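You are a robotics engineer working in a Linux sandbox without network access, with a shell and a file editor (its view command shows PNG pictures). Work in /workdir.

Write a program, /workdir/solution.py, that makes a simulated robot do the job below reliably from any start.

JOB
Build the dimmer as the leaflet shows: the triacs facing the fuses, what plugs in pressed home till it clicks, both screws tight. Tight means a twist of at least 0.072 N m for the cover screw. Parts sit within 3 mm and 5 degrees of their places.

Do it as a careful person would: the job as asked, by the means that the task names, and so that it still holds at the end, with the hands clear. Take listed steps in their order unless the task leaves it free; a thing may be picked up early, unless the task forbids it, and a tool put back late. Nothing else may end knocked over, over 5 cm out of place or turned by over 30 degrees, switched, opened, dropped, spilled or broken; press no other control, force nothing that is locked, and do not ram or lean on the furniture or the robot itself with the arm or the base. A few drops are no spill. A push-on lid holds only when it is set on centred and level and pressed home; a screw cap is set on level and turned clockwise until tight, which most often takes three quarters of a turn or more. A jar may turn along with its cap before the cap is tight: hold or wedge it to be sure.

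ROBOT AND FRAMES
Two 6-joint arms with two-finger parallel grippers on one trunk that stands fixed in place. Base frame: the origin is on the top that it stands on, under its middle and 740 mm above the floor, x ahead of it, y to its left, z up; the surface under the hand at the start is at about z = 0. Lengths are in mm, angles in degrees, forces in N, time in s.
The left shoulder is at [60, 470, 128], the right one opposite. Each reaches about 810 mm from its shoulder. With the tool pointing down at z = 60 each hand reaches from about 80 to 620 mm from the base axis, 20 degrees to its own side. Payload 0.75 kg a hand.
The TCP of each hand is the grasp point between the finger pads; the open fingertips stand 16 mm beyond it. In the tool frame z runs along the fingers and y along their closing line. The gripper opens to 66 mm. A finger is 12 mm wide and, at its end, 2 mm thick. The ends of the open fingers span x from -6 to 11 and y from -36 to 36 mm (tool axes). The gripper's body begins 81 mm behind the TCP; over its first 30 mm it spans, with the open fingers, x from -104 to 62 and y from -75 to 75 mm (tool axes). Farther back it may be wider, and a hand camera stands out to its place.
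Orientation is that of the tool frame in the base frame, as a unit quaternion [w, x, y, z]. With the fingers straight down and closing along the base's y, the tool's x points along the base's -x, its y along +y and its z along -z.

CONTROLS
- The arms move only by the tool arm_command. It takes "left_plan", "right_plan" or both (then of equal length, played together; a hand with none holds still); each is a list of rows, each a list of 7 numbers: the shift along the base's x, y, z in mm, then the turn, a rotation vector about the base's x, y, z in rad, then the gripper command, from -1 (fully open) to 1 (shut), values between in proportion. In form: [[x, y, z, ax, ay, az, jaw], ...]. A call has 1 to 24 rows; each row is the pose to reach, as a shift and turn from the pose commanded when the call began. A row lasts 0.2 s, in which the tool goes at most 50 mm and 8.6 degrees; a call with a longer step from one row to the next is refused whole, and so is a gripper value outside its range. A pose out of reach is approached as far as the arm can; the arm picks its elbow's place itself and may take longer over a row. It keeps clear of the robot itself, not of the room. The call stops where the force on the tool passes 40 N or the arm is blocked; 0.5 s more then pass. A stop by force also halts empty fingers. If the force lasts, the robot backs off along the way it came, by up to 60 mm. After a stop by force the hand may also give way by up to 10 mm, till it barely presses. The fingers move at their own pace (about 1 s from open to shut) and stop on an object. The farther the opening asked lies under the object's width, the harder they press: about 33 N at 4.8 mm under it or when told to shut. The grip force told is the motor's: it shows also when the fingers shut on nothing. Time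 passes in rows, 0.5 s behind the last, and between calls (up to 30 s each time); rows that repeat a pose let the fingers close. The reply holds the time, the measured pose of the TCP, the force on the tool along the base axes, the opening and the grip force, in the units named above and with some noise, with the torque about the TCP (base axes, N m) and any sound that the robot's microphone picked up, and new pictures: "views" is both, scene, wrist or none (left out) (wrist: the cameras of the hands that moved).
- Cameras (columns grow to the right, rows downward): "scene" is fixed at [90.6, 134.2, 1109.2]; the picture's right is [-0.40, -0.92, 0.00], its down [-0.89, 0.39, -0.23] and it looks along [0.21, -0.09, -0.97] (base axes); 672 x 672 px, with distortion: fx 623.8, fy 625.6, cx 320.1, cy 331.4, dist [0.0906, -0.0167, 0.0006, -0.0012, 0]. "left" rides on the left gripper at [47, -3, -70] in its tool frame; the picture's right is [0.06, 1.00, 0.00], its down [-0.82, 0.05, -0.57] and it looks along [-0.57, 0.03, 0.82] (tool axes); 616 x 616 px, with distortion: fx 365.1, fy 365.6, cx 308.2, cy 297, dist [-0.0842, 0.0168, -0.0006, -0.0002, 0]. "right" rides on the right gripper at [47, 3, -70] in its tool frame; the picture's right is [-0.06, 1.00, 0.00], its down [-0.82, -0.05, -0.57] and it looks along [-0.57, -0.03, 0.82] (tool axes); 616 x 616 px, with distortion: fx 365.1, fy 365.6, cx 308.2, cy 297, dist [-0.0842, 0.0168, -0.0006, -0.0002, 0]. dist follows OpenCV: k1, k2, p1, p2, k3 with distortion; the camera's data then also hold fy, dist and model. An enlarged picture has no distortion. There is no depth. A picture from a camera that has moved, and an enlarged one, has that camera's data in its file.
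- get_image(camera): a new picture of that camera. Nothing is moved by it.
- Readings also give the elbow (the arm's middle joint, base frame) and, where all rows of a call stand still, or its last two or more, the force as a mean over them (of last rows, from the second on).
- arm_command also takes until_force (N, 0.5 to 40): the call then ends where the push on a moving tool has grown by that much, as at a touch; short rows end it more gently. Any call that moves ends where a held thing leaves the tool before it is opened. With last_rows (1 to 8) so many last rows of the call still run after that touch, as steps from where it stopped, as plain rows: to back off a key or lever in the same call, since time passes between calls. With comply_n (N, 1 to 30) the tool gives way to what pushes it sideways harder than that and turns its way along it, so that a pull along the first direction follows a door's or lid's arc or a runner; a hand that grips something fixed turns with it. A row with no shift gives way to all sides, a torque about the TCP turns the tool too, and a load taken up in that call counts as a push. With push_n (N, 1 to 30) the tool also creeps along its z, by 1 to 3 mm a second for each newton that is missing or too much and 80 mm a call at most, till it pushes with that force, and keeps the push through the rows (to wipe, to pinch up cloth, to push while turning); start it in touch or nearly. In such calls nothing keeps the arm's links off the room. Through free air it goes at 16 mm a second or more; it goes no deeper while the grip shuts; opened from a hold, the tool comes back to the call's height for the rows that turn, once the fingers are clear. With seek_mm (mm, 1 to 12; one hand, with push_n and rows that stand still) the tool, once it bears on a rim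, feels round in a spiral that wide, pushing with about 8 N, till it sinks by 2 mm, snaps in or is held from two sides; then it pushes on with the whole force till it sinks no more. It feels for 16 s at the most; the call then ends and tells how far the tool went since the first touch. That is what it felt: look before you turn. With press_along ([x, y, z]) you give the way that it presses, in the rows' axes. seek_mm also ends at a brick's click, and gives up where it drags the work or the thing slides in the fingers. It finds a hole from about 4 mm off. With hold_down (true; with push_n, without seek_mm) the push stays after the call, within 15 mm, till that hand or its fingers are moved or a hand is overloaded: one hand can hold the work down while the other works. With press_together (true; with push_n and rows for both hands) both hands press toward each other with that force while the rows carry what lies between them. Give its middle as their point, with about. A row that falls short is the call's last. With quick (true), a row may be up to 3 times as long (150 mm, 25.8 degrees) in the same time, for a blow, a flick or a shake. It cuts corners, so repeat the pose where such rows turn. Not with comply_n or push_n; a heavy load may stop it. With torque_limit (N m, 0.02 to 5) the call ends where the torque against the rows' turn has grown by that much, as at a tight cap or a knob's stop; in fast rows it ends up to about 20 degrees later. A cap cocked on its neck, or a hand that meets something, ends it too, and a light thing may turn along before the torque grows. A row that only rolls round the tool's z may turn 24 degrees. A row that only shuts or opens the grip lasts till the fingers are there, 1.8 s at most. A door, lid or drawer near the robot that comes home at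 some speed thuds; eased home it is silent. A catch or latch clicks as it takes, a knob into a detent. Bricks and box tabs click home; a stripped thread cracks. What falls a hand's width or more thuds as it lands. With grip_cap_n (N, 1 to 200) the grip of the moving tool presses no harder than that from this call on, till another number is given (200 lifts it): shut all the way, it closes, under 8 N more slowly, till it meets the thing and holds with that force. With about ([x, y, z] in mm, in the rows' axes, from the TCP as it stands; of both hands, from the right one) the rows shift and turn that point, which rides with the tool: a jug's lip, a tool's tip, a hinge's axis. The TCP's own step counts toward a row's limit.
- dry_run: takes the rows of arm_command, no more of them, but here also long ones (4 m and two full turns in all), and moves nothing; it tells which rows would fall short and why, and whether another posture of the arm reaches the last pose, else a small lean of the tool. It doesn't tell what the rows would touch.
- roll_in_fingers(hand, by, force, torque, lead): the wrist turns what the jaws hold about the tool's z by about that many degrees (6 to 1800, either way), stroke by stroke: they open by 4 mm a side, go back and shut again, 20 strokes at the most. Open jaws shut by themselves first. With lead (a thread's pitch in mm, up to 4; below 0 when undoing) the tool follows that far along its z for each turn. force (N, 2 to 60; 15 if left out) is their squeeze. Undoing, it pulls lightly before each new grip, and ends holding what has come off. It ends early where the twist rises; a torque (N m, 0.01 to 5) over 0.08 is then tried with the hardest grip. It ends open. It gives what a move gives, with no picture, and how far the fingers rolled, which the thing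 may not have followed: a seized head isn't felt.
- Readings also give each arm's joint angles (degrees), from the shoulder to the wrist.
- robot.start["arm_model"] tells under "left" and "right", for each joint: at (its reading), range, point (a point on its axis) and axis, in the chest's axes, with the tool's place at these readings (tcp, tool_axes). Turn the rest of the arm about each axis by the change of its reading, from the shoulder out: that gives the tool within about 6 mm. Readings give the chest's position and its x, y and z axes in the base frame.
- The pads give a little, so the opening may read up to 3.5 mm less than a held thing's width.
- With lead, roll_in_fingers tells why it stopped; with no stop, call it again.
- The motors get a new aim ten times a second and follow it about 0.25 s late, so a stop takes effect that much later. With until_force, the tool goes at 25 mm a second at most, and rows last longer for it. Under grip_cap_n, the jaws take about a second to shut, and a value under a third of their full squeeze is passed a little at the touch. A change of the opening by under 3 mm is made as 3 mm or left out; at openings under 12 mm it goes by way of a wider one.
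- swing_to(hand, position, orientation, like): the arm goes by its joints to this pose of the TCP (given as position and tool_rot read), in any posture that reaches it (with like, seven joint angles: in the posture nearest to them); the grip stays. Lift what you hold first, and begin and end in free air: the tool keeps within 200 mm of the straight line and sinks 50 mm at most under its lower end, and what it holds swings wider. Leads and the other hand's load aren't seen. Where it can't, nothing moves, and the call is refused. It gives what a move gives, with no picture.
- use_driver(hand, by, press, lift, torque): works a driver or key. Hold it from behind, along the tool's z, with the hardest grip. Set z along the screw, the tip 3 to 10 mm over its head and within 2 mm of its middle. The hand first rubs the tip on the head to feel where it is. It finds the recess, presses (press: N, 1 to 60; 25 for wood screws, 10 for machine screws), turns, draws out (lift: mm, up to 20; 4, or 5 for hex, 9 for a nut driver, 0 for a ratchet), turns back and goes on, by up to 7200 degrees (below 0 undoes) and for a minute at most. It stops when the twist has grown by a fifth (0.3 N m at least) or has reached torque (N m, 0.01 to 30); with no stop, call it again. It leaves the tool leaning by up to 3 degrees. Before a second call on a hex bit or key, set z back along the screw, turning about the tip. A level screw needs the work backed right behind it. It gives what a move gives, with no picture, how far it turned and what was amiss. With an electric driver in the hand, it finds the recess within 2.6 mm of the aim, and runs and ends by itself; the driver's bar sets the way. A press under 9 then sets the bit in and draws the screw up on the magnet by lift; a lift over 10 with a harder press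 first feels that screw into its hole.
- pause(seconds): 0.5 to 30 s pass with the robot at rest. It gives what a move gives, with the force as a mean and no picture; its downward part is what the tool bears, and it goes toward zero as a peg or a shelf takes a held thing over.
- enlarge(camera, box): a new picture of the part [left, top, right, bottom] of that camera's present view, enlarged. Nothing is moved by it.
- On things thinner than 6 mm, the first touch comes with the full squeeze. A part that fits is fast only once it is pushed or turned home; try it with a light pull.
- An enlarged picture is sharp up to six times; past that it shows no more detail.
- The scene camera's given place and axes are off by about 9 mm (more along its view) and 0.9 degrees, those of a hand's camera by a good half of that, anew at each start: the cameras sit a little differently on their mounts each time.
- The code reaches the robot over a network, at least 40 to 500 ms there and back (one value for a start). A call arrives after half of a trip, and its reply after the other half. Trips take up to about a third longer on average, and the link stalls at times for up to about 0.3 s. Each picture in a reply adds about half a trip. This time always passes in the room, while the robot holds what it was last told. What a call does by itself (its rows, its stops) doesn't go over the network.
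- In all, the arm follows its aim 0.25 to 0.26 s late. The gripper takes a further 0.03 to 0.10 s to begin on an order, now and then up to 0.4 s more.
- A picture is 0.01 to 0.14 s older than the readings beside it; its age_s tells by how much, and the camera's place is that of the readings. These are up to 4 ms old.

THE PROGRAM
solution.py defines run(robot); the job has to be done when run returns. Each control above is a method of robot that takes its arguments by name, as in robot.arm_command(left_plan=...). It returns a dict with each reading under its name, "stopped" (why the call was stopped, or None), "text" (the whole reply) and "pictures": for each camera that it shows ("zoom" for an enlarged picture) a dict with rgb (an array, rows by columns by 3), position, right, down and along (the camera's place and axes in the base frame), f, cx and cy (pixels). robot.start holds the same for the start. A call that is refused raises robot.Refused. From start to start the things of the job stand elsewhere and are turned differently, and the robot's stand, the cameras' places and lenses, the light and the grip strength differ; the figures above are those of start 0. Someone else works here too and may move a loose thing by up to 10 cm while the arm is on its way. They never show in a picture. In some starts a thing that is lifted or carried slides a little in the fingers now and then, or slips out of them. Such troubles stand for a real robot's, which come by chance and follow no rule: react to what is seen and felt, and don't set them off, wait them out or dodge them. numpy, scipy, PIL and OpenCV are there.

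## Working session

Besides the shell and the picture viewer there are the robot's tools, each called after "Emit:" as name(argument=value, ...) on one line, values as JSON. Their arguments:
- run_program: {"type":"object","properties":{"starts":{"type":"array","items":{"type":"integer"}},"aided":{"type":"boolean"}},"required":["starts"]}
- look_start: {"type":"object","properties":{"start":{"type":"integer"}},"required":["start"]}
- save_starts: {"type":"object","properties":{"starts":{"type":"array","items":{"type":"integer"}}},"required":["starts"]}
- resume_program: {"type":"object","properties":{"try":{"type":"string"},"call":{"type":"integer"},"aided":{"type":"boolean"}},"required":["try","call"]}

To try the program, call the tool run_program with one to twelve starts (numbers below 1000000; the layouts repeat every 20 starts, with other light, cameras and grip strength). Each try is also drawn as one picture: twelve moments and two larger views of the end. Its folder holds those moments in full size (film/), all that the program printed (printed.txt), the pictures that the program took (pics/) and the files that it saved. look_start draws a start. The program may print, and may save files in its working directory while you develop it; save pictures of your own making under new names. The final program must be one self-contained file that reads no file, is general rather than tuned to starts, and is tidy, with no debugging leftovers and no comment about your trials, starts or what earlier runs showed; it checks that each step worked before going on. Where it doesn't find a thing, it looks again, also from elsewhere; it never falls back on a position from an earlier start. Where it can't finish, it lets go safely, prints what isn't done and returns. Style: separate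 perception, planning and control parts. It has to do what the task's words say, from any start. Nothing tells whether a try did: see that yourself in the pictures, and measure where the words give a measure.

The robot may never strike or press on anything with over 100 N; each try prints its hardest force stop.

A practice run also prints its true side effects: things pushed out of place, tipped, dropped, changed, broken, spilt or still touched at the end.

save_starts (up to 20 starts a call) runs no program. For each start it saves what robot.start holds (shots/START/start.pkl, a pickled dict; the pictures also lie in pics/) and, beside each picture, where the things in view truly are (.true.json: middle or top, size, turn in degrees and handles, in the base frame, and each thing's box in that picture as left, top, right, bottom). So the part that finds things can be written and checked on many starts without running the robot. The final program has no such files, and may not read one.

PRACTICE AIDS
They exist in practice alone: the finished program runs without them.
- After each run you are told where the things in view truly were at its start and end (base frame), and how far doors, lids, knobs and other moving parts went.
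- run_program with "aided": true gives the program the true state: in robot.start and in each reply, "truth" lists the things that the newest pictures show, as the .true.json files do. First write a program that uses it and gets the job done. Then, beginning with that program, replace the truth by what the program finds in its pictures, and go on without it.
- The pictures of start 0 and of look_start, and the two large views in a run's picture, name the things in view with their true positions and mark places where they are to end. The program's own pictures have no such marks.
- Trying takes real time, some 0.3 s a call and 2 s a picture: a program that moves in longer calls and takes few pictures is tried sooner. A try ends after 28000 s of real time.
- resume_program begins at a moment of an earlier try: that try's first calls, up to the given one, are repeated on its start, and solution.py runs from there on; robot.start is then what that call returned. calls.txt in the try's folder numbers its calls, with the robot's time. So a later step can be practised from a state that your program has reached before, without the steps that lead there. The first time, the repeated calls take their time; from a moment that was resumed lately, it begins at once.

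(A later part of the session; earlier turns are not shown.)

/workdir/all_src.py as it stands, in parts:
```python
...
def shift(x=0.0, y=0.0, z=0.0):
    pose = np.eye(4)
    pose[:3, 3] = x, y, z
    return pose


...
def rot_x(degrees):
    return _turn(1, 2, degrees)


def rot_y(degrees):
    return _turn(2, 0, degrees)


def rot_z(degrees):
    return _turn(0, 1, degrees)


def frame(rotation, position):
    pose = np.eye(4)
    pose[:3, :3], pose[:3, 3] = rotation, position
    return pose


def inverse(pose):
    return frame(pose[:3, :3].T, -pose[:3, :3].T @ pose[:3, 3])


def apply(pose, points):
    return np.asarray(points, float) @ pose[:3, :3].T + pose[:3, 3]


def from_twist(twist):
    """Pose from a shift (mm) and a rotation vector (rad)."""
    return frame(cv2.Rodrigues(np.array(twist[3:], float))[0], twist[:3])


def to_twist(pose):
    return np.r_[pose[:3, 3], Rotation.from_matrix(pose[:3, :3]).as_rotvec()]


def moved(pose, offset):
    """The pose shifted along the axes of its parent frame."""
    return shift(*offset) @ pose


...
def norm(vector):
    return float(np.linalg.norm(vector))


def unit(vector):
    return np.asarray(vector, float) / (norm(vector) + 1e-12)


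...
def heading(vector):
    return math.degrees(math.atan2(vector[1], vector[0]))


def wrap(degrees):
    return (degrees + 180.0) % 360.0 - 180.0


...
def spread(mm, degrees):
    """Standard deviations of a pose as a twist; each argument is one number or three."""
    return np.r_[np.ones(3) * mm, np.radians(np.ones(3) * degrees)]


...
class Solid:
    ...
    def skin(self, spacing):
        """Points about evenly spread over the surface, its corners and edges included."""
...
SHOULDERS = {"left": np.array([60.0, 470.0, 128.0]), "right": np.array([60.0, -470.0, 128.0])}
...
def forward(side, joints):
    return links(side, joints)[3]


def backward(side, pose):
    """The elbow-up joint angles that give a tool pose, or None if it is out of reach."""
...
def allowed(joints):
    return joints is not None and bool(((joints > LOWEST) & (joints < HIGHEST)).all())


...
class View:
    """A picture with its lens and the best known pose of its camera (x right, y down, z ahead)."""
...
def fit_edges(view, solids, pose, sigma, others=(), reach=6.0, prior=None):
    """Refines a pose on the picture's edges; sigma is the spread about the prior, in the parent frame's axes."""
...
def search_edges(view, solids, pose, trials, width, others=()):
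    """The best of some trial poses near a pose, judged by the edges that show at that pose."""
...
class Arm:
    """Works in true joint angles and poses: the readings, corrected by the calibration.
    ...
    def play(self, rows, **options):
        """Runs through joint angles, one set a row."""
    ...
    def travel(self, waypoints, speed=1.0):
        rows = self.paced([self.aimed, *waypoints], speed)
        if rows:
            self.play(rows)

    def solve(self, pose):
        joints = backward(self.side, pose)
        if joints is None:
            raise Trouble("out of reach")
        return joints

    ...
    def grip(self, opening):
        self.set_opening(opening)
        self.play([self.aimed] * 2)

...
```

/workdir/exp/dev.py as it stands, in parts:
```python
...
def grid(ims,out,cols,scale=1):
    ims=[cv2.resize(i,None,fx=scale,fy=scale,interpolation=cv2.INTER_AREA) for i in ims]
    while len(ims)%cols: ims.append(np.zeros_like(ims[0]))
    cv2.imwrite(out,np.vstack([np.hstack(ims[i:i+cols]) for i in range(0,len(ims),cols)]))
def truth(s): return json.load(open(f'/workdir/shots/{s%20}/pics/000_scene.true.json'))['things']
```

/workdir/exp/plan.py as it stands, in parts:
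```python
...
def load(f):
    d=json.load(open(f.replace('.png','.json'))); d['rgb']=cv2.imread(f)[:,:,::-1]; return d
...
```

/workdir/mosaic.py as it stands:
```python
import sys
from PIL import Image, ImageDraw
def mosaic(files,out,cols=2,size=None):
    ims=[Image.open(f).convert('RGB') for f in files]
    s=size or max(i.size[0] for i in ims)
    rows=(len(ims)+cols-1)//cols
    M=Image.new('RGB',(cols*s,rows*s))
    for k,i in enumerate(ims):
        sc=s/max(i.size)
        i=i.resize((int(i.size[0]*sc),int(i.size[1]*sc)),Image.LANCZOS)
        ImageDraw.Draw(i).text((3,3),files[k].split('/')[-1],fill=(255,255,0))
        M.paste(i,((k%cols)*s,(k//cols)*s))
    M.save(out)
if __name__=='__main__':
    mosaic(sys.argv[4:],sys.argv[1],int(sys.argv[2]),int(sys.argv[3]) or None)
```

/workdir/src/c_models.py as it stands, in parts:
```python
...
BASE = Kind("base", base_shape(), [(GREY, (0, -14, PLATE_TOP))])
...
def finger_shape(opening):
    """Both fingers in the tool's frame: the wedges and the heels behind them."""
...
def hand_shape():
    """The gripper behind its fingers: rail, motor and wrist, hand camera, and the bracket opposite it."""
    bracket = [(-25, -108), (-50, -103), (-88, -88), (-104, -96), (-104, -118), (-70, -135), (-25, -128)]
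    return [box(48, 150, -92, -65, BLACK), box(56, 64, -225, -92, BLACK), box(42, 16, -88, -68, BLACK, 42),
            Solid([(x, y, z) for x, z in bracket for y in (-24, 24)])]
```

```bash
cd /workdir && python3 mosaic.py /tmp/a.png 4 480 runs/002_start0/pics/00[1-9]_zoom.png runs/002_start0/pics/01[01]_zoom.png
```

```text
(no output)
```

View /tmp/a.png

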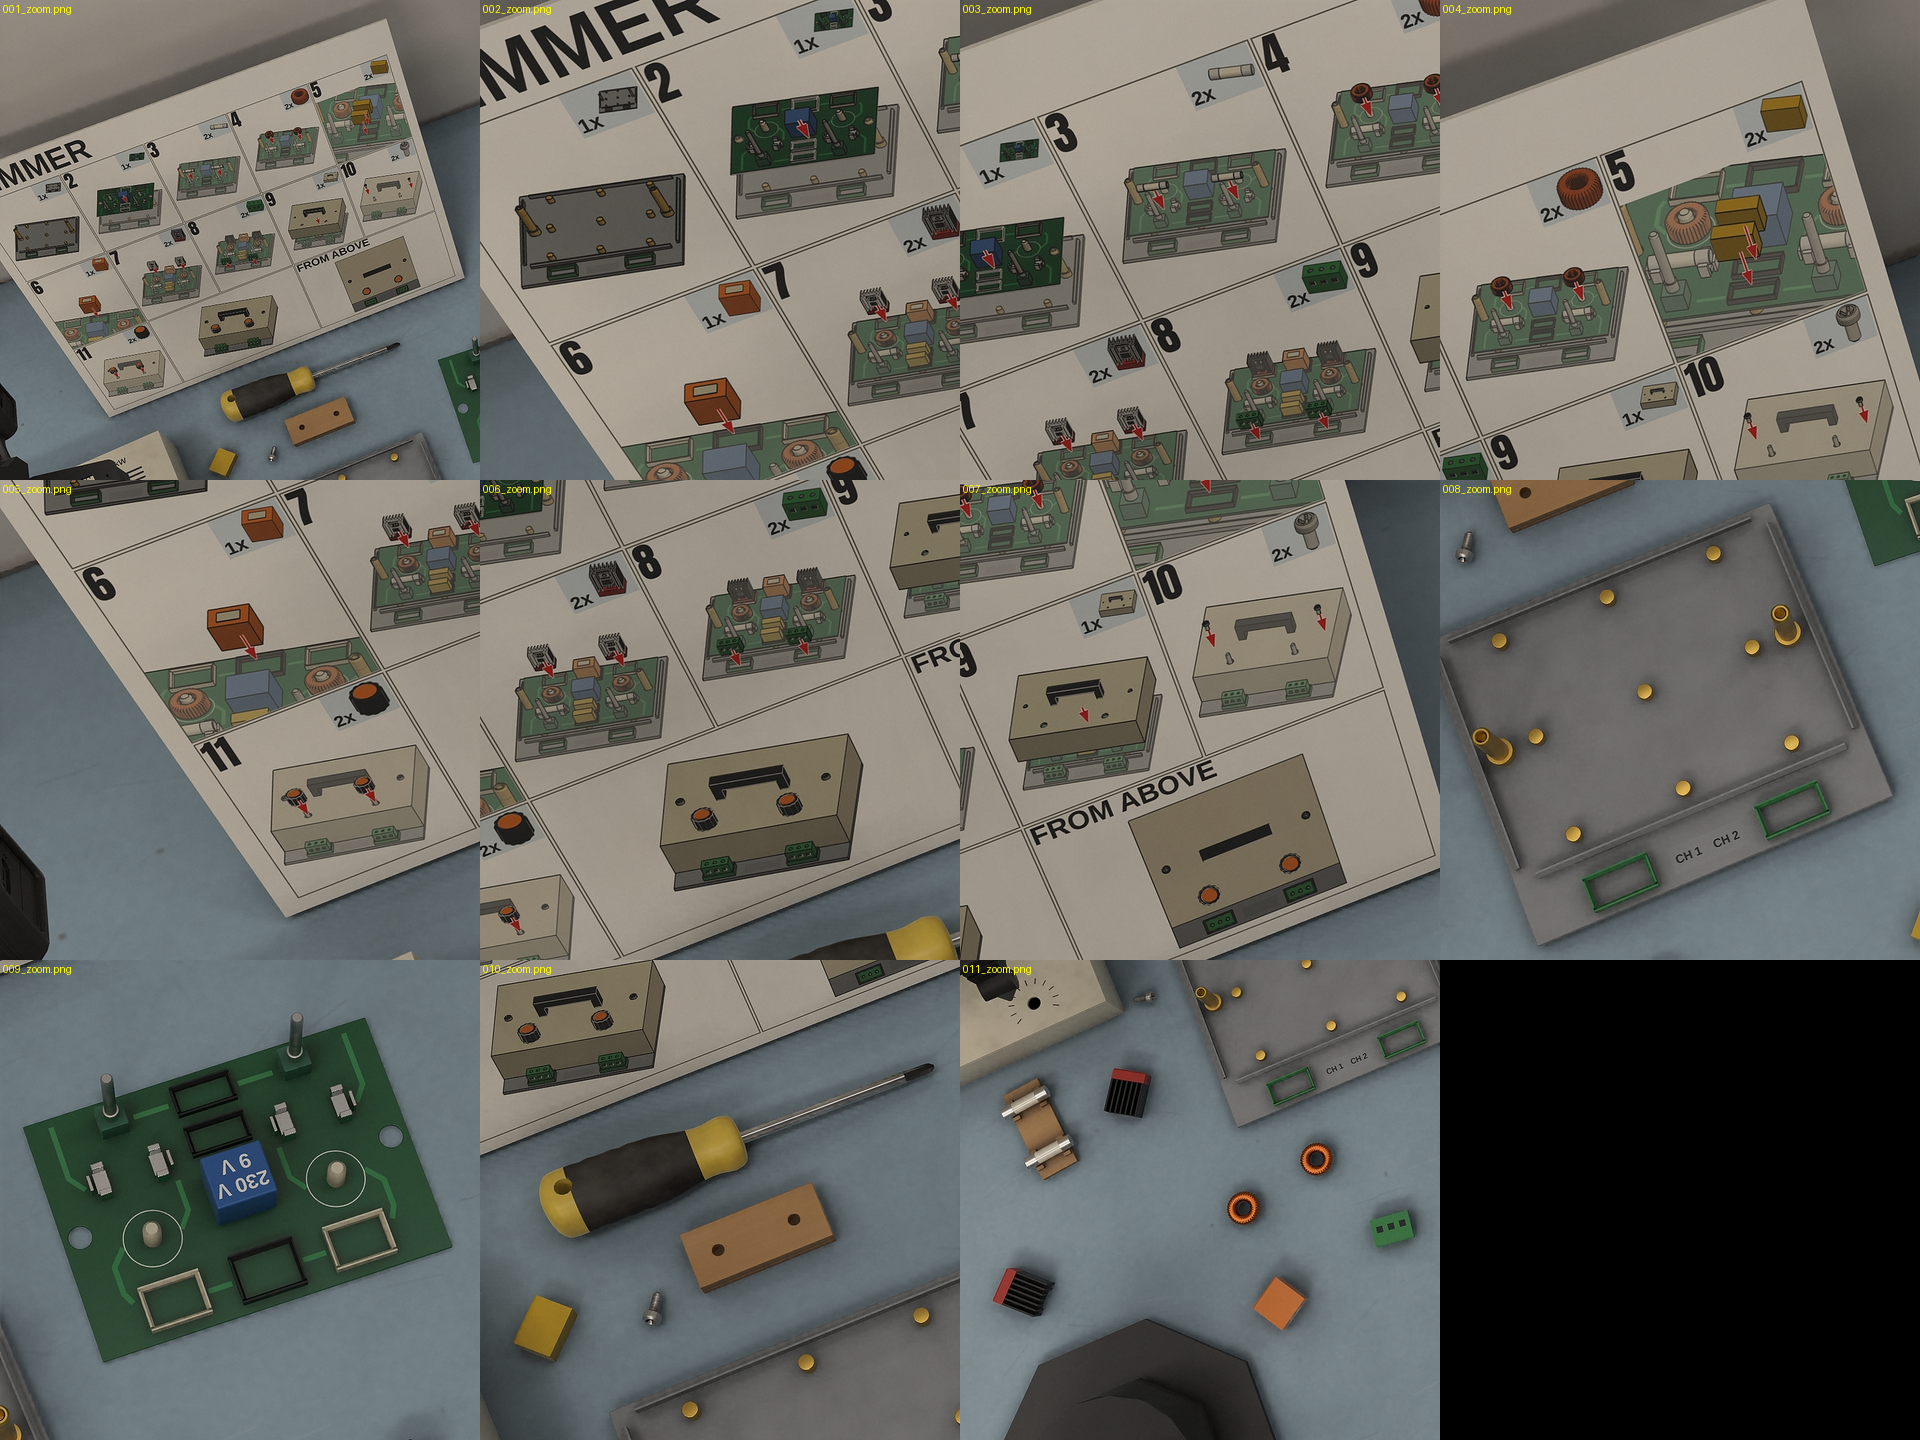

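```bash
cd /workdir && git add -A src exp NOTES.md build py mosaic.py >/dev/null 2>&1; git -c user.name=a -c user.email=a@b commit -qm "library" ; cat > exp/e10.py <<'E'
def run(robot):
    import pickle,re
    a=Arm(robot,'left'); out=[]
    home=shift(60,470,150)@rot_z(-45)@shift(330)@rot_y(180)
    a.travel([a.solve(home)])
    for az in (-45,0):
      for roll in (0,60,90,120,160):
        for lr,lt in ((0,0),(20,0),(40,0),(0,30),(-20,0),(-40,0)):
            if az==0 and (lt or lr<0): continue
            rs=np.arange(290,70,-10.); P=[shift(60,470,20)@rot_z(az)@shift(r)@rot_x(lt)@rot_y(lr)@rot_z(roll)@rot_y(180) for r in rs]
            P=[shift(60,470,120)@rot_z(az)@shift(330)@rot_x(lt/2)@rot_y(lr/2)@rot_z(roll/2)@rot_y(180),moved(P[0],(0,0,60))]+P
            plan=[[*map(float,p[:3,3]-a.aim[:3,3]),*map(float,to_twist(p@inverse(a.aim))[3:]),-1] for p in P]
            try: t=robot.dry_run(left_plan=plan)['text']
            except Exception as e: t='REF '+str(e)
            out.append((az,roll,lr,lt,t))
    pickle.dump(out,open('dry.pkl','wb'))
E
./build exp/e10.py
```

```text
bash: git: command not found
```

Emit:
run_program(starts=[20])

```text
start 20: the program ran to its end; ended at 13 s after 46 calls; force stops 0; side effects: none; picture: runs/013_start20/film.png
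truly, at the start (base frame, mm): dimmer board middle [445.0, -14.0, 31.0], turned 86.0 degrees; ring choke middle [222.0, 264.0, 7.0], turned -60.0 degrees; ring choke middle [210.0, 330.0, 7.0], turned -109.0 degrees; dimmer cover middle [462.0, 466.0, 41.0], turned -88.0 degrees; cartridge fuse middle [310.0, 454.0, 11.0], turned -84.0 degrees; triac module middle [217.0, 506.0, 9.0], turned -43.0 degrees; yellow capacitor middle [203.0, 120.0, 6.0], turned 137.0 degrees; terminal block middle [150.0, 230.0, 7.0], turned 82.0 degrees; black knob middle [282.0, -33.0, 9.0], turned 52.0 degrees; cover screw middle [398.0, 347.0, 3.0], turned 127.0 degrees; cartridge fuse middle [354.0, 459.0, 11.0], turned -84.0 degrees; triac module middle [329.0, 383.0, 9.0], turned -122.0 degrees; yellow capacitor middle [495.0, 327.0, 6.0], turned -44.0 degrees; terminal block middle [126.0, 61.0, 7.0], turned -120.0 degrees; black knob middle [299.0, 58.0, 9.0], turned -83.0 degrees; cover screw middle [484.0, 275.0, 3.0], turned 21.0 degrees
truly, at the end (base frame, mm): dimmer board middle [445.0, -14.0, 31.0], turned 86.0 degrees; ring choke middle [222.0, 264.0, 7.0], turned -60.0 degrees; ring choke middle [210.0, 330.0, 7.0], turned -109.0 degrees; dimmer cover middle [462.0, 466.0, 41.0], turned -88.0 degrees; cartridge fuse middle [310.0, 454.0, 11.0], turned -84.0 degrees; triac module middle [217.0, 506.0, 9.0], turned -43.0 degrees; yellow capacitor middle [203.0, 120.0, 6.0], turned 137.0 degrees; terminal block middle [150.0, 230.0, 7.0], turned 82.0 degrees; black knob middle [282.0, -33.0, 9.0], turned 52.0 degrees; cover screw middle [398.0, 347.0, 3.0], turned 127.0 degrees; cartridge fuse middle [354.0, 459.0, 11.0], turned -84.0 degrees; triac module middle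 [329.0, 383.0, 9.0], turned -122.0 degrees; yellow capacitor middle [495.0, 327.0, 6.0], turned -44.0 degrees; terminal block middle [126.0, 61.0, 7.0], turned -120.0 degrees; black knob middle [299.0, 58.0, 9.0], turned -83.0 degrees; cover screw middle [484.0, 275.0, 3.0], turned 21.0 degrees
```

```bash
cd /workdir && cat > /tmp/t.py <<'E'
from dev import *
import re
D=pickle.load(open('runs/013_start20/dry.pkl','rb'))
print(D[0][4][:600])
for az,roll,lr,lt,t in D:
    m=re.search(r'rows? (\d+)',t)
    k=int(m.group(1)) if m else None
    r=290-10*(k-3) if k else None
    why=re.search(r'\(row \d+: ([^;]*); short by ([\d.]+) mm and ([\d.]+)',t)
    q=backward('left',shift(60,470,20)@rot_z(az)@shift(r or 80)@rot_x(lt)@rot_y(lr)@rot_z(roll)@rot_y(180))
    print(az,roll,lr,lt,r,why.groups() if why else t[:60],None if q is None else q.round())
E
./py /tmp/t.py
```

```text
left hand would fall short: row 19, 20, 21, 22, 23, 24 (row 19: the arm would meet the robot's body; short by 8.0 mm and 0.0 degrees; no clear posture reaches the last pose from here)
-45 0 0 0 130 ("the arm would meet the robot's body", '8.0', '0.0') [-45. -29. 161.   0.  48.  -0.]
-45 0 20 0 120 ("the arm would meet the robot's body", '4.0', '0.0') [-45. -13. 152.  -0.  61.   0.]
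-45 0 40 0 110 ("the arm would meet the robot's body", '11.0', '0.0') [-45.   3. 144.   0.  73.   0.]
-45 0 0 30 140 ("the arm would meet the robot's body", '12.0', '0.0') [-80. -13. 156.  29.  59. -55.]
-45 0 -20 0 200 ("the arm would meet the robot's body", '6.0', '0.0') [-45. -26. 162.   0.  24.   0.]
-45 0 -40 0 210 ("the arm would meet the robot's body", '11.0', '0.0') [ -45.  -28.  174. -180.    6.  180.]
-45 60 0 0 180 ("the arm would meet the robot's body", '4.0', '0.0') [-45. -17. 152.   0.  45. -60.]
-45 60 20 0 150 ("the arm would meet the robot's body", '12.0', '0.0') [-45.  -7. 146.  -0.  61. -60.]
-45 60 40 0 150 ("the arm would meet the robot's body", '6.0', '0.0') [-45.   8. 136.  -0.  76. -60.]
-45 60 0 30 170 ("the arm would meet the robot's body", '7.0', '0.0') [ -75.   -8.  151.   31.   57. -112.]
-45 60 -20 0 210 ("the arm would meet the robot's body", '6.0', '0.0') [-45. -23. 160.   0.  23. -60.]
-45 60 -40 0 290 ("the arm can't take that pose from this posture", '30.0', '0.0') [ -45.   -9.  159. -180.   10.  120.]
-45 90 0 0 170 ("the arm would meet the robot's body", '8.0', '0.0') [-45. -19. 154.   0.  45. -90.]
-45 90 20 0 150 ("the arm would meet the robot's body", '10.0', '0.0') [-45.  -7. 146.  -0.  61. -90.]
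-45 90 40 0 150 ("the arm would meet the robot's body", '6.0', '0.0') [-45.   8. 136.  -0.  76. -90.]
-45 90 0 30 170 ("the arm would meet the robot's body", '6.0', '0.0') [ -75.   -8.  151.   31.   57. -142.]
-45 90 -20 0 210 ("the arm would meet the robot's body", '10.0', '0.0') [-45. -23. 160.   0.  23. -90.]
-45 90 -40 0 290 ("the arm can't take that pose from this posture", '29.0', '0.0') [-45.  -9. 159. 180.  10.  90.]
-45 120 0 0 170 ("the arm would meet the robot's body", '11.0', '0.0') [ -45.  -19.  154.    0.   45. -120.]
-45 120 20 0 150 ("the arm would meet the robot's body", '10.0', '0.0') [ -45.   -7.  146.    0.   61. -120.]
-45 120 40 0 140 ("the arm would meet the robot's body", '9.0', '0.0') [ -45.    7.  138.    0.   75. -120.]
-45 120 0 30 160 ("the arm would meet the robot's body", '10.0', '0.0') [ -77.   -9.  153.   30.   58. -173.]
-45 120 -20 0 200 ("the arm would meet the robot's body", '10.0', '0.0') [ -45.  -26.  162.    0.   24. -120.]
-45 120 -40 0 290 ("the arm can't take that pose from this posture", '28.0', '0.0') [-45.  -9. 159. 180.  10.  60.]
-45 160 0 0 140 ("the arm would meet the robot's body", '6.0', '0.0') [ -45.  -27.  159.    0.   47. -160.]
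-45 160 20 0 120 ("the arm would meet the robot's body", '5.0', '0.0') [ -45.  -13.  152.   -0.   61. -160.]
-45 160 40 0 110 ("the arm would meet the robot's body", '12.0', '0.0') [ -45.    3.  144.    0.   73. -160.]
-45 160 0 30 300 ('joint 6 at its end (1 is at the shoulder)', '12.0', '16.0') [-63.  10. 127.  34.  58. 159.]
-45 160 -20 0 240 ("the arm would meet the robot's body", '9.0', '0.0') [ -45.  -16.  155.    0.   21. -160.]
-45 160 -40 0 290 ("the arm can't take that pose from this posture", '22.0', '0.0') [-45.  -9. 159. 180.  10.  20.]
0 0 0 0 130 ("the arm would meet the robot's body", '9.0', '0.0') [  0. -29. 161.   0.  48.   0.]
0 0 20 0 110 ("the arm would meet the robot's body", '12.0', '0.0') [  0. -15. 154.   0.  61.   0.]
0 0 40 0 110 ("the arm would meet the robot's body", '10.0', '0.0') [  0.   3. 144.   0.  73.   0.]
0 60 0 0 170 ("the arm would meet the robot's body", '5.0', '0.0') [  0. -19. 154.   0.  45. -60.]
0 60 20 0 150 ("the arm would meet the robot's body", '5.0', '0.0') [  0.  -7. 146.   0.  61. -60.]
0 60 40 0 140 ("the arm would meet the robot's body", '9.0', '0.0') [  0.   7. 138.   0.  75. -60.]
0 90 0 0 160 ("the arm would meet the robot's body", '13.0', '0.0') [  0. -22. 156.   0.  46. -90.]
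0 90 20 0 150 ("the arm would meet the robot's body", '5.0', '0.0') [  0.  -7. 146.   0.  61. -90.]
0 90 40 0 140 ("the arm would meet the robot's body", '8.0', '0.0') [  0.   7. 138.   0.  75. -90.]
0 120 0 0 160 ("the arm would meet the robot's body", '12.0', '0.0') [   0.  -22.  156.    0.   46. -120.]
0 120 20 0 150 ("the arm would meet the robot's body", '4.0', '0.0') [   0.   -7.  146.    0.   61. -120.]
0 120 40 0 140 ("the arm would meet the robot's body", '4.0', '0.0') [   0.    7.  138.    0.   75. -120.]
0 160 0 0 300 ('joint 6 at its end (1 is at the shoulder)', '5.0', '24.0') [   0.    4.  129.    0.   47. -160.]
0 160 20 0 300 ('joint 6 at its end (1 is at the shoulder)', '6.0', '27.0') [   0.   16.  114.    0.   70. -160.]
0 160 40 0 300 ('joint 6 at its end (1 is at the shoulder)', '6.0', '27.0') [   0.   29.  101.    0.   91. -160.]
```

```bash
cd /workdir && cat > /tmp/t.py <<'E'
from dev import *
for s in range(20):
    o=[]
    for t in truth(s):
        d=np.array(t['centre'][:2])-(60,470); r=norm(d)
        if r<185: o.append('%s r%.0f az%.0f xrel%.0f'%(t['name'].split()[0 if 'triac' in t['name'] or 'term' in t['name'] else -1],r,heading(d),wrap(2*(t['yaw']-heading(d)))/2))
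    print(s,o)
E
./py /tmp/t.py; python3 -c "
import pickle;d=pickle.load(open('/workdir/shots/0/start.pkl','rb'));print(d.keys());print(d['arm_model'].keys()); print(d['arm_model']['left'])"
```

```text
0 ['triac r161 az13 xrel-56']
1 ['fuse r139 az15 xrel75', 'triac r145 az-21 xrel4', 'fuse r182 az11 xrel79']
2 ['fuse r130 az-3 xrel58', 'fuse r169 az-11 xrel66']
3 []
4 ['triac r155 az15 xrel-15']
5 []
6 ['choke r136 az-5 xrel56']
7 ['triac r164 az-80 xrel35']
8 []
9 ['choke r153 az-22 xrel22', 'fuse r126 az15 xrel-85', 'fuse r171 az16 xrel-86']
10 []
11 ['choke r124 az-93 xrel69']
12 ['fuse r114 az-8 xrel-71', 'fuse r157 az-3 xrel-76']
13 []
14 ['choke r164 az14 xrel-13', 'choke r183 az-78 xrel65', 'fuse r184 az-15 xrel-52']
15 ['fuse r169 az-8 xrel-77']
16 ['choke r166 az-88 xrel-18', 'fuse r132 az-10 xrel-64', 'fuse r172 az-4 xrel-70', 'triac r147 az-35 xrel-59', 'capacitor r184 az-54 xrel1']
17 ['fuse r121 az-9 xrel-58', 'fuse r160 az-1 xrel-66']
18 []
19 ['triac r137 az-78 xrel16']
dict_keys(['stopped', 'text', 'clock', 'left_position', 'left_tool_rot', 'left_wrist_force', 'left_moment', 'left_opening', 'left_grasp_force', 'left_joint angles', 'left_elbow', 'right_position', 'right_tool_rot', 'right_wrist_force', 'right_moment', 'right_opening', 'right_grasp_force', 'right_joint angles', 'right_elbow', 'chest position', 'chest axes', 'pictures', 'arm_model'])
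dict_keys(['left', 'right'])
{'at': [10.78, -7.49, 0.0, 90.97, 0.07, 97.28, 10.68], 'range': [[-175.0, 175.0], [-104.0, 70.0], [0.0, 0.0], [2.0, 178.0], [-175.0, 175.0], [-105.0, 126.0], [-175.0, 175.0]], 'point': [[60.0, 470.0, -48.0], [60.0, 470.0, 0.0], [60.0, 470.0, 0.0], [79.6, 466.3, 305.2], [274.8, 429.1, 328.0], [372.4, 410.5, 339.3], [371.0, 410.6, 234.6]], 'axis': [[0.0, 0.0, -1.0], [0.1871, 0.9823, 0.0], [0.0, 0.0, 0.0], [0.1871, 0.9823, 0.0], [-0.976, 0.1859, -0.1137], [0.1872, 0.9823, -0.0013], [0.0132, -0.0012, 0.9999]], 'slides': [False, False, False, False, False, False, False], 'tcp': [369.8, 410.7, 139.6], 'tool_axes': [[-0.9999, 0.0012, 0.0124], [0.0012, 1.0, 0.0012], [-0.0124, 0.0012, -0.9999]]}
```

```bash
cd /workdir && cat > exp/e10.py <<'E'
def run(robot):
    import pickle,re
    a=Arm(robot,'left'); out=[]
    rng=np.random.default_rng(1)
    a.travel([a.solve(shift(60,470,120)@rot_z(-20)@shift(300)@rot_y(180))])
    for k in range(420):
        if k%140==0: op=(66,40,14)[k//140]; a.grip(op)
        az=rng.uniform(-45,10); roll=rng.choice([rng.uniform(-40,40),rng.uniform(-150,150)]); lr=rng.uniform(0,60); lt=rng.normal(0,15); z=rng.choice([18,18,18,rng.uniform(20,160)])
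        if k%140<12: az,lt,z=-20,0,18; roll=(0,90,150)[k%140%3]; lr=(0,20,40,60)[k%140//3]
        rs=np.arange(230,20,-10.); P=[shift(60,470,z)@rot_z(az)@shift(r)@rot_x(lt)@rot_y(lr)@rot_z(roll)@rot_y(180) for r in rs]
        P=[shift(60,470,120)@rot_z(az)@shift(300)@rot_x(lt/2)@rot_y(lr/2)@rot_z(roll/2)@rot_y(180),moved(P[0],(0,0,30))]+P
        plan=[[*map(float,p[:3,3]-a.aim[:3,3]),*map(float,to_twist(p@inverse(a.aim))[3:]),a.jaw] for p in P]
        try: t=robot.dry_run(left_plan=plan)['text']
        except Exception as e: t='REF '+str(e)
        out.append((op,az,roll,lr,lt,z,t))
    pickle.dump(out,open('dry.pkl','wb'))
E
./build exp/e10.py; mkdir -p bak; cp -r src bak/src_$(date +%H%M)
```

```text
(no output)
```

Emit:
run_program(starts=[20])

```text
start 20: the program ran to its end; ended at 113 s after 424 calls; force stops 0; side effects: none; picture: runs/014_start20/film.png
truly, at the start (base frame, mm): dimmer board middle [445.0, -14.0, 31.0], turned 86.0 degrees; ring choke middle [222.0, 264.0, 7.0], turned -60.0 degrees; ring choke middle [210.0, 330.0, 7.0], turned -109.0 degrees; dimmer cover middle [462.0, 466.0, 41.0], turned -88.0 degrees; cartridge fuse middle [310.0, 454.0, 11.0], turned -84.0 degrees; triac module middle [217.0, 506.0, 9.0], turned -43.0 degrees; yellow capacitor middle [203.0, 120.0, 6.0], turned 137.0 degrees; terminal block middle [150.0, 230.0, 7.0], turned 82.0 degrees; black knob middle [282.0, -33.0, 9.0], turned 52.0 degrees; cover screw middle [398.0, 347.0, 3.0], turned 127.0 degrees; cartridge fuse middle [354.0, 459.0, 11.0], turned -84.0 degrees; triac module middle [329.0, 383.0, 9.0], turned -122.0 degrees; yellow capacitor middle [495.0, 327.0, 6.0], turned -44.0 degrees; terminal block middle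 [126.0, 61.0, 7.0], turned -120.0 degrees; black knob middle [299.0, 58.0, 9.0], turned -83.0 degrees; cover screw middle [484.0, 275.0, 3.0], turned 21.0 degrees
truly, at the end (base frame, mm): dimmer board middle [445.0, -14.0, 31.0], turned 86.0 degrees; ring choke middle [222.0, 264.0, 7.0], turned -60.0 degrees; ring choke middle [210.0, 330.0, 7.0], turned -109.0 degrees; dimmer cover middle [462.0, 466.0, 41.0], turned -88.0 degrees; cartridge fuse middle [310.0, 454.0, 11.0], turned -84.0 degrees; triac module middle [217.0, 506.0, 9.0], turned -43.0 degrees; yellow capacitor middle [203.0, 120.0, 6.0], turned 137.0 degrees; terminal block middle [150.0, 230.0, 7.0], turned 82.0 degrees; black knob middle [282.0, -33.0, 9.0], turned 52.0 degrees; cover screw middle [398.0, 347.0, 3.0], turned 127.0 degrees; cartridge fuse middle [354.0, 459.0, 11.0], turned -84.0 degrees; triac module middle [329.0, 383.0, 9.0], turned -122.0 degrees; yellow capacitor middle [495.0, 327.0, 6.0], turned -44.0 degrees; terminal block middle [126.0, 61.0, 7.0], turned -120.0 degrees; black knob middle [299.0, 58.0, 9.0], turned -83.0 degrees; cover screw middle [484.0, 275.0, 3.0], turned 21.0 degrees
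```

```bash
cd /workdir && cat > /tmp/t.py <<'E'
from dev import *
import re
D=pickle.load(open('runs/014_start20/dry.pkl','rb'))
S=[]; other=0
for k,(op,az,roll,lr,lt,z,t) in enumerate(D):
    m=re.search(r'\(row (\d+): ([^;]*); short by ([\d.]+) mm and ([\d.]+)',t)
    if not m or 'body' not in m.group(2) or int(m.group(1))<4: other+=1; continue
    r=230-10*(int(m.group(1))-3)+float(m.group(3))
    P=shift(0,0,z)@rot_z(az)@shift(r)@rot_x(lt)@rot_y(lr)@rot_z(roll)@rot_y(180)
    S.append((op,P,r))
    if k%140<12: print(op,roll,lr,r,end=' | ')
print(other,len(S))
pickle.dump(S,open('/tmp/S.pkl','wb'))
import matplotlib; matplotlib.use('Agg'); import matplotlib.pyplot as plt
fig,ax=plt.subplots(1,2,figsize=(16,8))
for op,P,r in S:
    for j,sol in enumerate((finger_shape(op),hand_shape())):
        pts=apply(P,np.vstack([s.skin(8) for s in sol])); rr=np.hypot(pts[:,0],pts[:,1]); z=pts[:,2]
        b=np.floor(z/6); ok=[np.flatnonzero(b==u)[rr[b==u].argmin()] for u in np.unique(b)]
        ax[j].plot(rr[ok],z[ok],lw=.3,c={66:'r',40:'g',14:'b'}[op])
for a in ax: a.set_xlim(0,200); a.set_ylim(-20,220); a.grid()
plt.savefig('/tmp/a.png',dpi=70)
E
./py /tmp/t.py
```

```text
66 0 0 140.0 | 66 90 0 177.0 | 66 150 0 165.0 | 66 0 20 124.0 | 66 90 20 159.0 | 66 150 20 144.0 | 66 0 40 120.0 | 66 90 40 154.0 | 66 150 40 137.0 | 66 0 60 119.0 | 66 90 60 150.0 | 66 150 60 138.0 | 40 0 0 144.0 | 40 90 0 165.0 | 40 150 0 162.0 | 40 0 20 128.0 | 40 90 20 148.0 | 40 150 20 141.0 | 40 0 40 124.0 | 40 90 40 142.0 | 40 150 40 134.0 | 40 0 60 121.0 | 40 90 60 142.0 | 40 150 60 131.0 | 14 0 0 146.0 | 14 90 0 151.0 | 14 150 0 156.0 | 14 0 20 128.0 | 14 90 20 135.0 | 14 150 20 137.0 | 14 0 40 125.0 | 14 90 40 129.0 | 14 150 40 128.0 | 14 0 60 122.0 | 14 90 60 127.0 | 14 150 60 125.0 | 2 418Traceback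 (most recent call last):
  File "/tmp/t.py", line 14, in <module>
    import matplotlib; matplotlib.use('Agg'); import matplotlib.pyplot as plt
    ^^^^^^^^^^^^^^^^^
ModuleNotFoundError: No module named 'matplotlib'
```

```bash
cd /workdir && cat > /tmp/t.py <<'E'
from dev import *
S=pickle.load(open('/tmp/S.pkl','rb'))
im=np.full((2,260*3,200*3,3),255,np.uint8)
for j in range(2):
    for g in range(0,260,20):
        cv2.line(im[j],(0,(240-g)*3),(600,(240-g)*3),(220,220,220)); cv2.line(im[j],(g*3,0),(g*3,780),(220,220,220)); cv2.putText(im[j],str(g),(0,(240-g)*3),0,.4,(0,0,0));cv2.putText(im[j],str(g),(g*3,770),0,.4,(0,0,0))
H=np.vstack([s.skin(6) for s in hand_shape()]); F={op:np.vstack([s.skin(4) for s in finger_shape(op)]) for op in (66,40,14)}
for op,P,r in S:
    for j,pt in enumerate((F[op],H)):
        pts=apply(P,pt); rr=np.hypot(pts[:,0],pts[:,1]); z=pts[:,2]
        b=np.floor(z/8); ok=[np.flatnonzero(b==u)[rr[b==u].argmin()] for u in np.unique(b)]
        cv2.polylines(im[j],[np.c_[rr[ok]*3,(240-z[ok])*3].astype(np.int32)],False,{66:(0,0,255),40:(0,160,0),14:(255,0,0)}[op])
cv2.imwrite('/tmp/a.png',np.hstack(im))
E
./py /tmp/t.py
```

```text
(no output)
```

View /tmp/a.png

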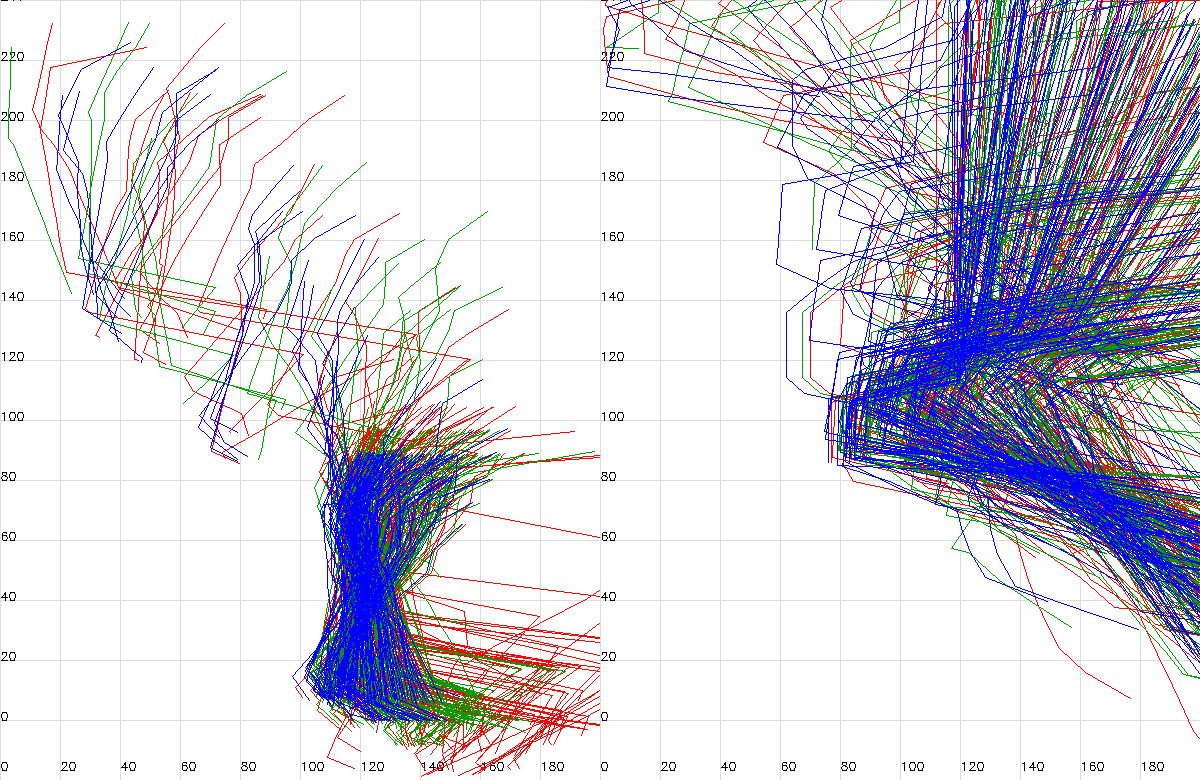

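```bash
cd /workdir
python3 - <<'E'
import pickle,numpy as np
for s in range(20):
    d=pickle.load(open(f'/workdir/shots/{s}/start.pkl','rb'))
    print(s,d['chest position'],d['arm_model']['left']['point'][1],d['arm_model']['right']['point'][1],np.round(d['pictures']['scene']['position']),round(d['pictures']['scene']['f']),d['pictures']['scene']['rgb'].shape,d['pictures']['left']['rgb'].shape,round(d['pictures']['left']['f']))
E
cat exp/e5.py; cat runs/007_start0/calls.txt | head -5
```

```text
0 [-0.0, 0.0, 128.1] [60.0, 470.0, 0.0] [60.0, -470.0, 0.0] [  91.  134. 1109.] 624 (672, 672, 3) (616, 616, 3) 365
1 [0.1, -0.1, 128.1] [60.0, 470.0, 0.0] [60.0, -470.0, 0.0] [ 116.  344. 1131.] 686 (672, 672, 3) (616, 616, 3) 365
2 [0.1, -0.1, 127.8] [60.0, 470.0, 0.0] [60.0, -470.0, 0.0] [ 142. -129. 1115.] 707 (672, 672, 3) (616, 616, 3) 365
3 [-0.1, 0.1, 127.9] [60.0, 470.0, 0.0] [60.0, -470.0, 0.0] [ 159.  -60. 1040.] 728 (672, 672, 3) (616, 616, 3) 365
4 [0.0, -0.1, 128.0] [60.0, 470.0, 0.0] [60.0, -470.0, 0.0] [ -21.  297. 1084.] 609 (672, 672, 3) (616, 616, 3) 365
5 [-0.0, -0.1, 127.9] [60.0, 470.0, 0.0] [60.0, -470.0, 0.0] [   2.  362. 1030.] 744 (672, 672, 3) (616, 616, 3) 365
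6 [0.0, -0.1, 128.1] [60.0, 470.0, 0.0] [60.0, -470.0, 0.0] [ 100.  209. 1154.] 626 (672, 672, 3) (616, 616, 3) 365
7 [0.1, -0.1, 127.9] [60.0, 470.0, 0.0] [60.0, -470.0, 0.0] [ 135.  -40. 1024.] 707 (672, 672, 3) (616, 616, 3) 365
8 [0.0, 0.1, 128.0] [60.0, 470.0, 0.0] [60.0, -470.0, 0.0] [ 107. -187. 1122.] 566 (672, 672, 3) (616, 616, 3) 365
9 [0.0, -0.1, 128.1] [60.0, 470.0, 0.0] [60.0, -470.0, 0.0] [ 103.  218. 1049.] 738 (672, 672, 3) (616, 616, 3) 365
10 [0.1, 0.1, 128.1] [60.0, 470.0, 0.0] [60.0, -470.0, 0.0] [ 143.  128. 1037.] 756 (672, 672, 3) (616, 616, 3) 365
11 [0.0, 0.1, 128.1] [60.0, 470.0, 0.0] [60.0, -470.0, 0.0] [ -91.  110. 1044.] 712 (672, 672, 3) (616, 616, 3) 365
12 [-0.1, -0.0, 128.3] [60.0, 470.0, 0.0] [60.0, -470.0, 0.0] [-101.  -17. 1450.] 752 (672, 672, 3) (616, 616, 3) 365
13 [0.0, -0.0, 128.1] [60.0, 470.0, 0.0] [60.0, -470.0, 0.0] [-170. -496.  852.] 886 (672, 672, 3) (616, 616, 3) 365
14 [-0.1, -0.1, 127.9] [60.0, 470.0, 0.0] [60.0, -470.0, 0.0] [ 120.  453. 1062.] 623 (672, 672, 3) (616, 616, 3) 365
15 [-0.1, 0.0, 128.0] [60.0, 470.0, 0.0] [60.0, -470.0, 0.0] [-122.  152. 1403.] 925 (672, 672, 3) (616, 616, 3) 365
16 [0.1, -0.3, 128.2] [60.0, 470.0, 0.0] [60.0, -470.0, 0.0] [  38. -263. 1082.] 720 (672, 672, 3) (616, 616, 3) 365
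17 [0.1, -0.2, 128.0] [60.0, 470.0, 0.0] [60.0, -470.0, 0.0] [ -44.  120. 1013.] 750 (672, 672, 3) (616, 616, 3) 365
18 [0.0, -0.0, 127.9] [60.0, 470.0, 0.0] [60.0, -470.0, 0.0] [ -93. -199.  770.] 756 (672, 672, 3) (616, 616, 3) 365
19 [-0.0, 0.1, 128.0] [60.0, 470.0, 0.0] [60.0, -470.0, 0.0] [-186.   53. 1287.] 925 (672, 672, 3) (616, 616, 3) 365
def run(robot):
    L=H(robot,'left'); L.log=lambda tag:LOG.append(dict(tag=tag,side='left',cp=L.cp,cR=L.cR,reply=L.last))
    rng=np.random.default_rng(1)
    L.cmd([360,250,200],DOWN)
    n=0
    for az in [0,0,-30,-60,-90,-120,-160,-120,-60,0,40,80,110,80,30,0,0,0,-40,-40,-40,-40,-40,-40]:
        for k in range(200):
            t=np.array([365,205,5])+rng.uniform(-1,1,3)*[40,40,0]
            p,R=lookpose('left',t,rng.uniform(170,280),az,rng.uniform(35,88),rng.uniform(-15,15))
            if ok('left',p,R) and p[2]>110 and abs(ik('left',p,R)[3])<80 and p[0]<450: break
        else: continue
        L.cmd(p,R,tag='v',views='wrist',step=40,astep=8)
    save()
1 2.3 s arm_command
2 4.3 s arm_command
3 6.4 s arm_command
4 8.5 s arm_command
5 10.9 s arm_command
```

```bash
cd /workdir && cat > src/g_calibration.py <<'E'
# ======================================================================================
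# Perception, part 3: where the arm and its camera truly are
# ======================================================================================

OFFSET_SPREAD = np.array([0.6, 0.8, 0.8, 3.0, 3.0, 3.0])
MOUNT_SPREAD = spread(4.5, 0.35)


def whitener(information, floor):
    """The matrix that scales the errors of a fit to unit spread, trusting it no further than a floor."""
    covariance = np.linalg.inv(information + np.diag(spread(100, 30) ** -2)) + np.diag(floor ** 2)
    return np.linalg.cholesky(np.linalg.inv(covariance)).T


class Calibration:
    """Estimates the offsets of the joint readings, and of the camera on its mount, from pictures of fixed things."""

    def __init__(self, side, told):
        self.side, self.told = side, told
        self.offsets, self.mount = np.zeros(6), np.eye(4)
        self.fingers, self.sightings = None, []

    def camera(self, readings):
        return forward(self.side, readings + self.offsets) @ self.mount @ self.told

    def see_fingers(self, view, tool, opening):
        """Places the camera on the gripper by a picture of the open fingers; says whether they were found."""
        shape, ticks = finger_shape(opening), np.arange(-13.5, 13.6, 1.5)
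        pose, _ = search_edges(view, shape, tool, [tool @ shift(*offset) for offset in itertools.product(ticks, repeat=3)], 5)
        fit = fit_edges(view, shape, pose, MOUNT_SPREAD, reach=8)
        if fit.quality > 0.5:
            self.fingers = inverse(view.pose) @ fit.pose, whitener(fit.information, spread(0.15, 0.15))
            self.mount = inverse(self.told @ self.fingers[0])
        return fit.quality > 0.5

    def see(self, readings, view, thing, fit):
        """Takes in a sighting of a thing, and renews the estimate and the poses of the things seen so far."""
        self.sightings.append((thing, thing.pose, readings, inverse(fit.pose) @ view.pose,
                               whitener(fit.information, spread(0.2, 0.06))))
        firsts = {thing: pose for thing, pose, *_ in reversed(self.sightings)}

        def errors(values):
            self.offsets, self.mount = values[:6] * OFFSET_SPREAD, from_twist(values[6:12] * MOUNT_SPREAD)
            for (thing, first), (x, y, yaw) in zip(firsts.items(), values[12:].reshape(-1, 3) * thing_spreads):
                thing.pose = moved(first @ rot_z(yaw), (x, y, 0))
            seen, scale = self.fingers
            return np.concatenate([values, scale @ to_twist(self.mount @ self.told @ seen),
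                                   *(scale @ to_twist(camera @ inverse(self.camera(readings)) @ thing.pose)
                                     for thing, _, readings, camera, scale in self.sightings)])

        thing_spreads = np.array([(0.3, 0.3, 0.05) if self.side == "right" else (20, 20, 2)] * len(firsts))
        result = least_squares(errors, np.zeros(12 + 3 * len(firsts)), diff_step=None, x_scale=1.0)
        return errors(result.x)

E
cat > src/h_world.py <<'E'
E
cat > exp/e11.py <<'E'
class Thing:
    def __init__(s,kind,pose): s.kind,s.pose=kind,pose
def looking(told,point,distance,rotation):
    ray=rotation[:3,:3]@told[:3,:3]@unit((0,-0.2,1))
    return frame(rotation[:3,:3],point-distance*ray-rotation[:3,:3]@told[:3,3])
def run(robot):
    import pickle
    np.set_printoptions(precision=2,suppress=True,linewidth=170)
    log=open('log.txt','w'); P=lambda *a:print(*a,file=log,flush=True)
    a=Arm(robot,'left'); v=View(robot.start['pictures']['left'])
    cal=Calibration('left',inverse(a.read)@v.pose); P(cal.see_fingers(v,a.read,a.opening),to_twist(cal.mount))
    base=Thing(BASE,shift(365,200)@rot_z(-90))
    L=[]
    def look(point,dist,roll,lr,lt):
        az=heading(point[:2]-SHOULDERS['left'][:2])
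        T=looking(cal.told,point,dist,rot_z(az)@rot_x(lt)@rot_y(-lr)@rot_z(roll)@rot_y(180))
        q=backward('left',T)
        if not allowed(q): P('no',roll,lr,lt); return None
        a.travel([q]); a.play([a.aimed]); p=robot.get_image(camera='left')['pictures']['left']
        L.append((a.read,p,a.opening)); return p
    for args in[(270,0,15,0),(260,70,30,0),(260,130,0,0),(240,60,0,-30),(240,0,-15,0),(240,-70,10,25),(250,-130,20,0),(230,-60,45,0),(230,0,45,0),(330,0,0,0)]:
        look(np.array([380,200,10.]),*args)
    for t in robot.start['truth']:
        if t['name'] in('dimmer board','dimmer cover'):
            for args in[(270,0,35,0),(270,60,35,20),(270,-60,35,-20),(330,0,15,0)]: look(np.array(t['centre'])*1.,*args)
    pickle.dump((cal,L,robot.start['truth']),open('cal.pkl','wb')) if 0 else pickle.dump((robot.start,L),open('cal.pkl','wb'))
E
./build exp/e11.py
```

```text
(no output)
```

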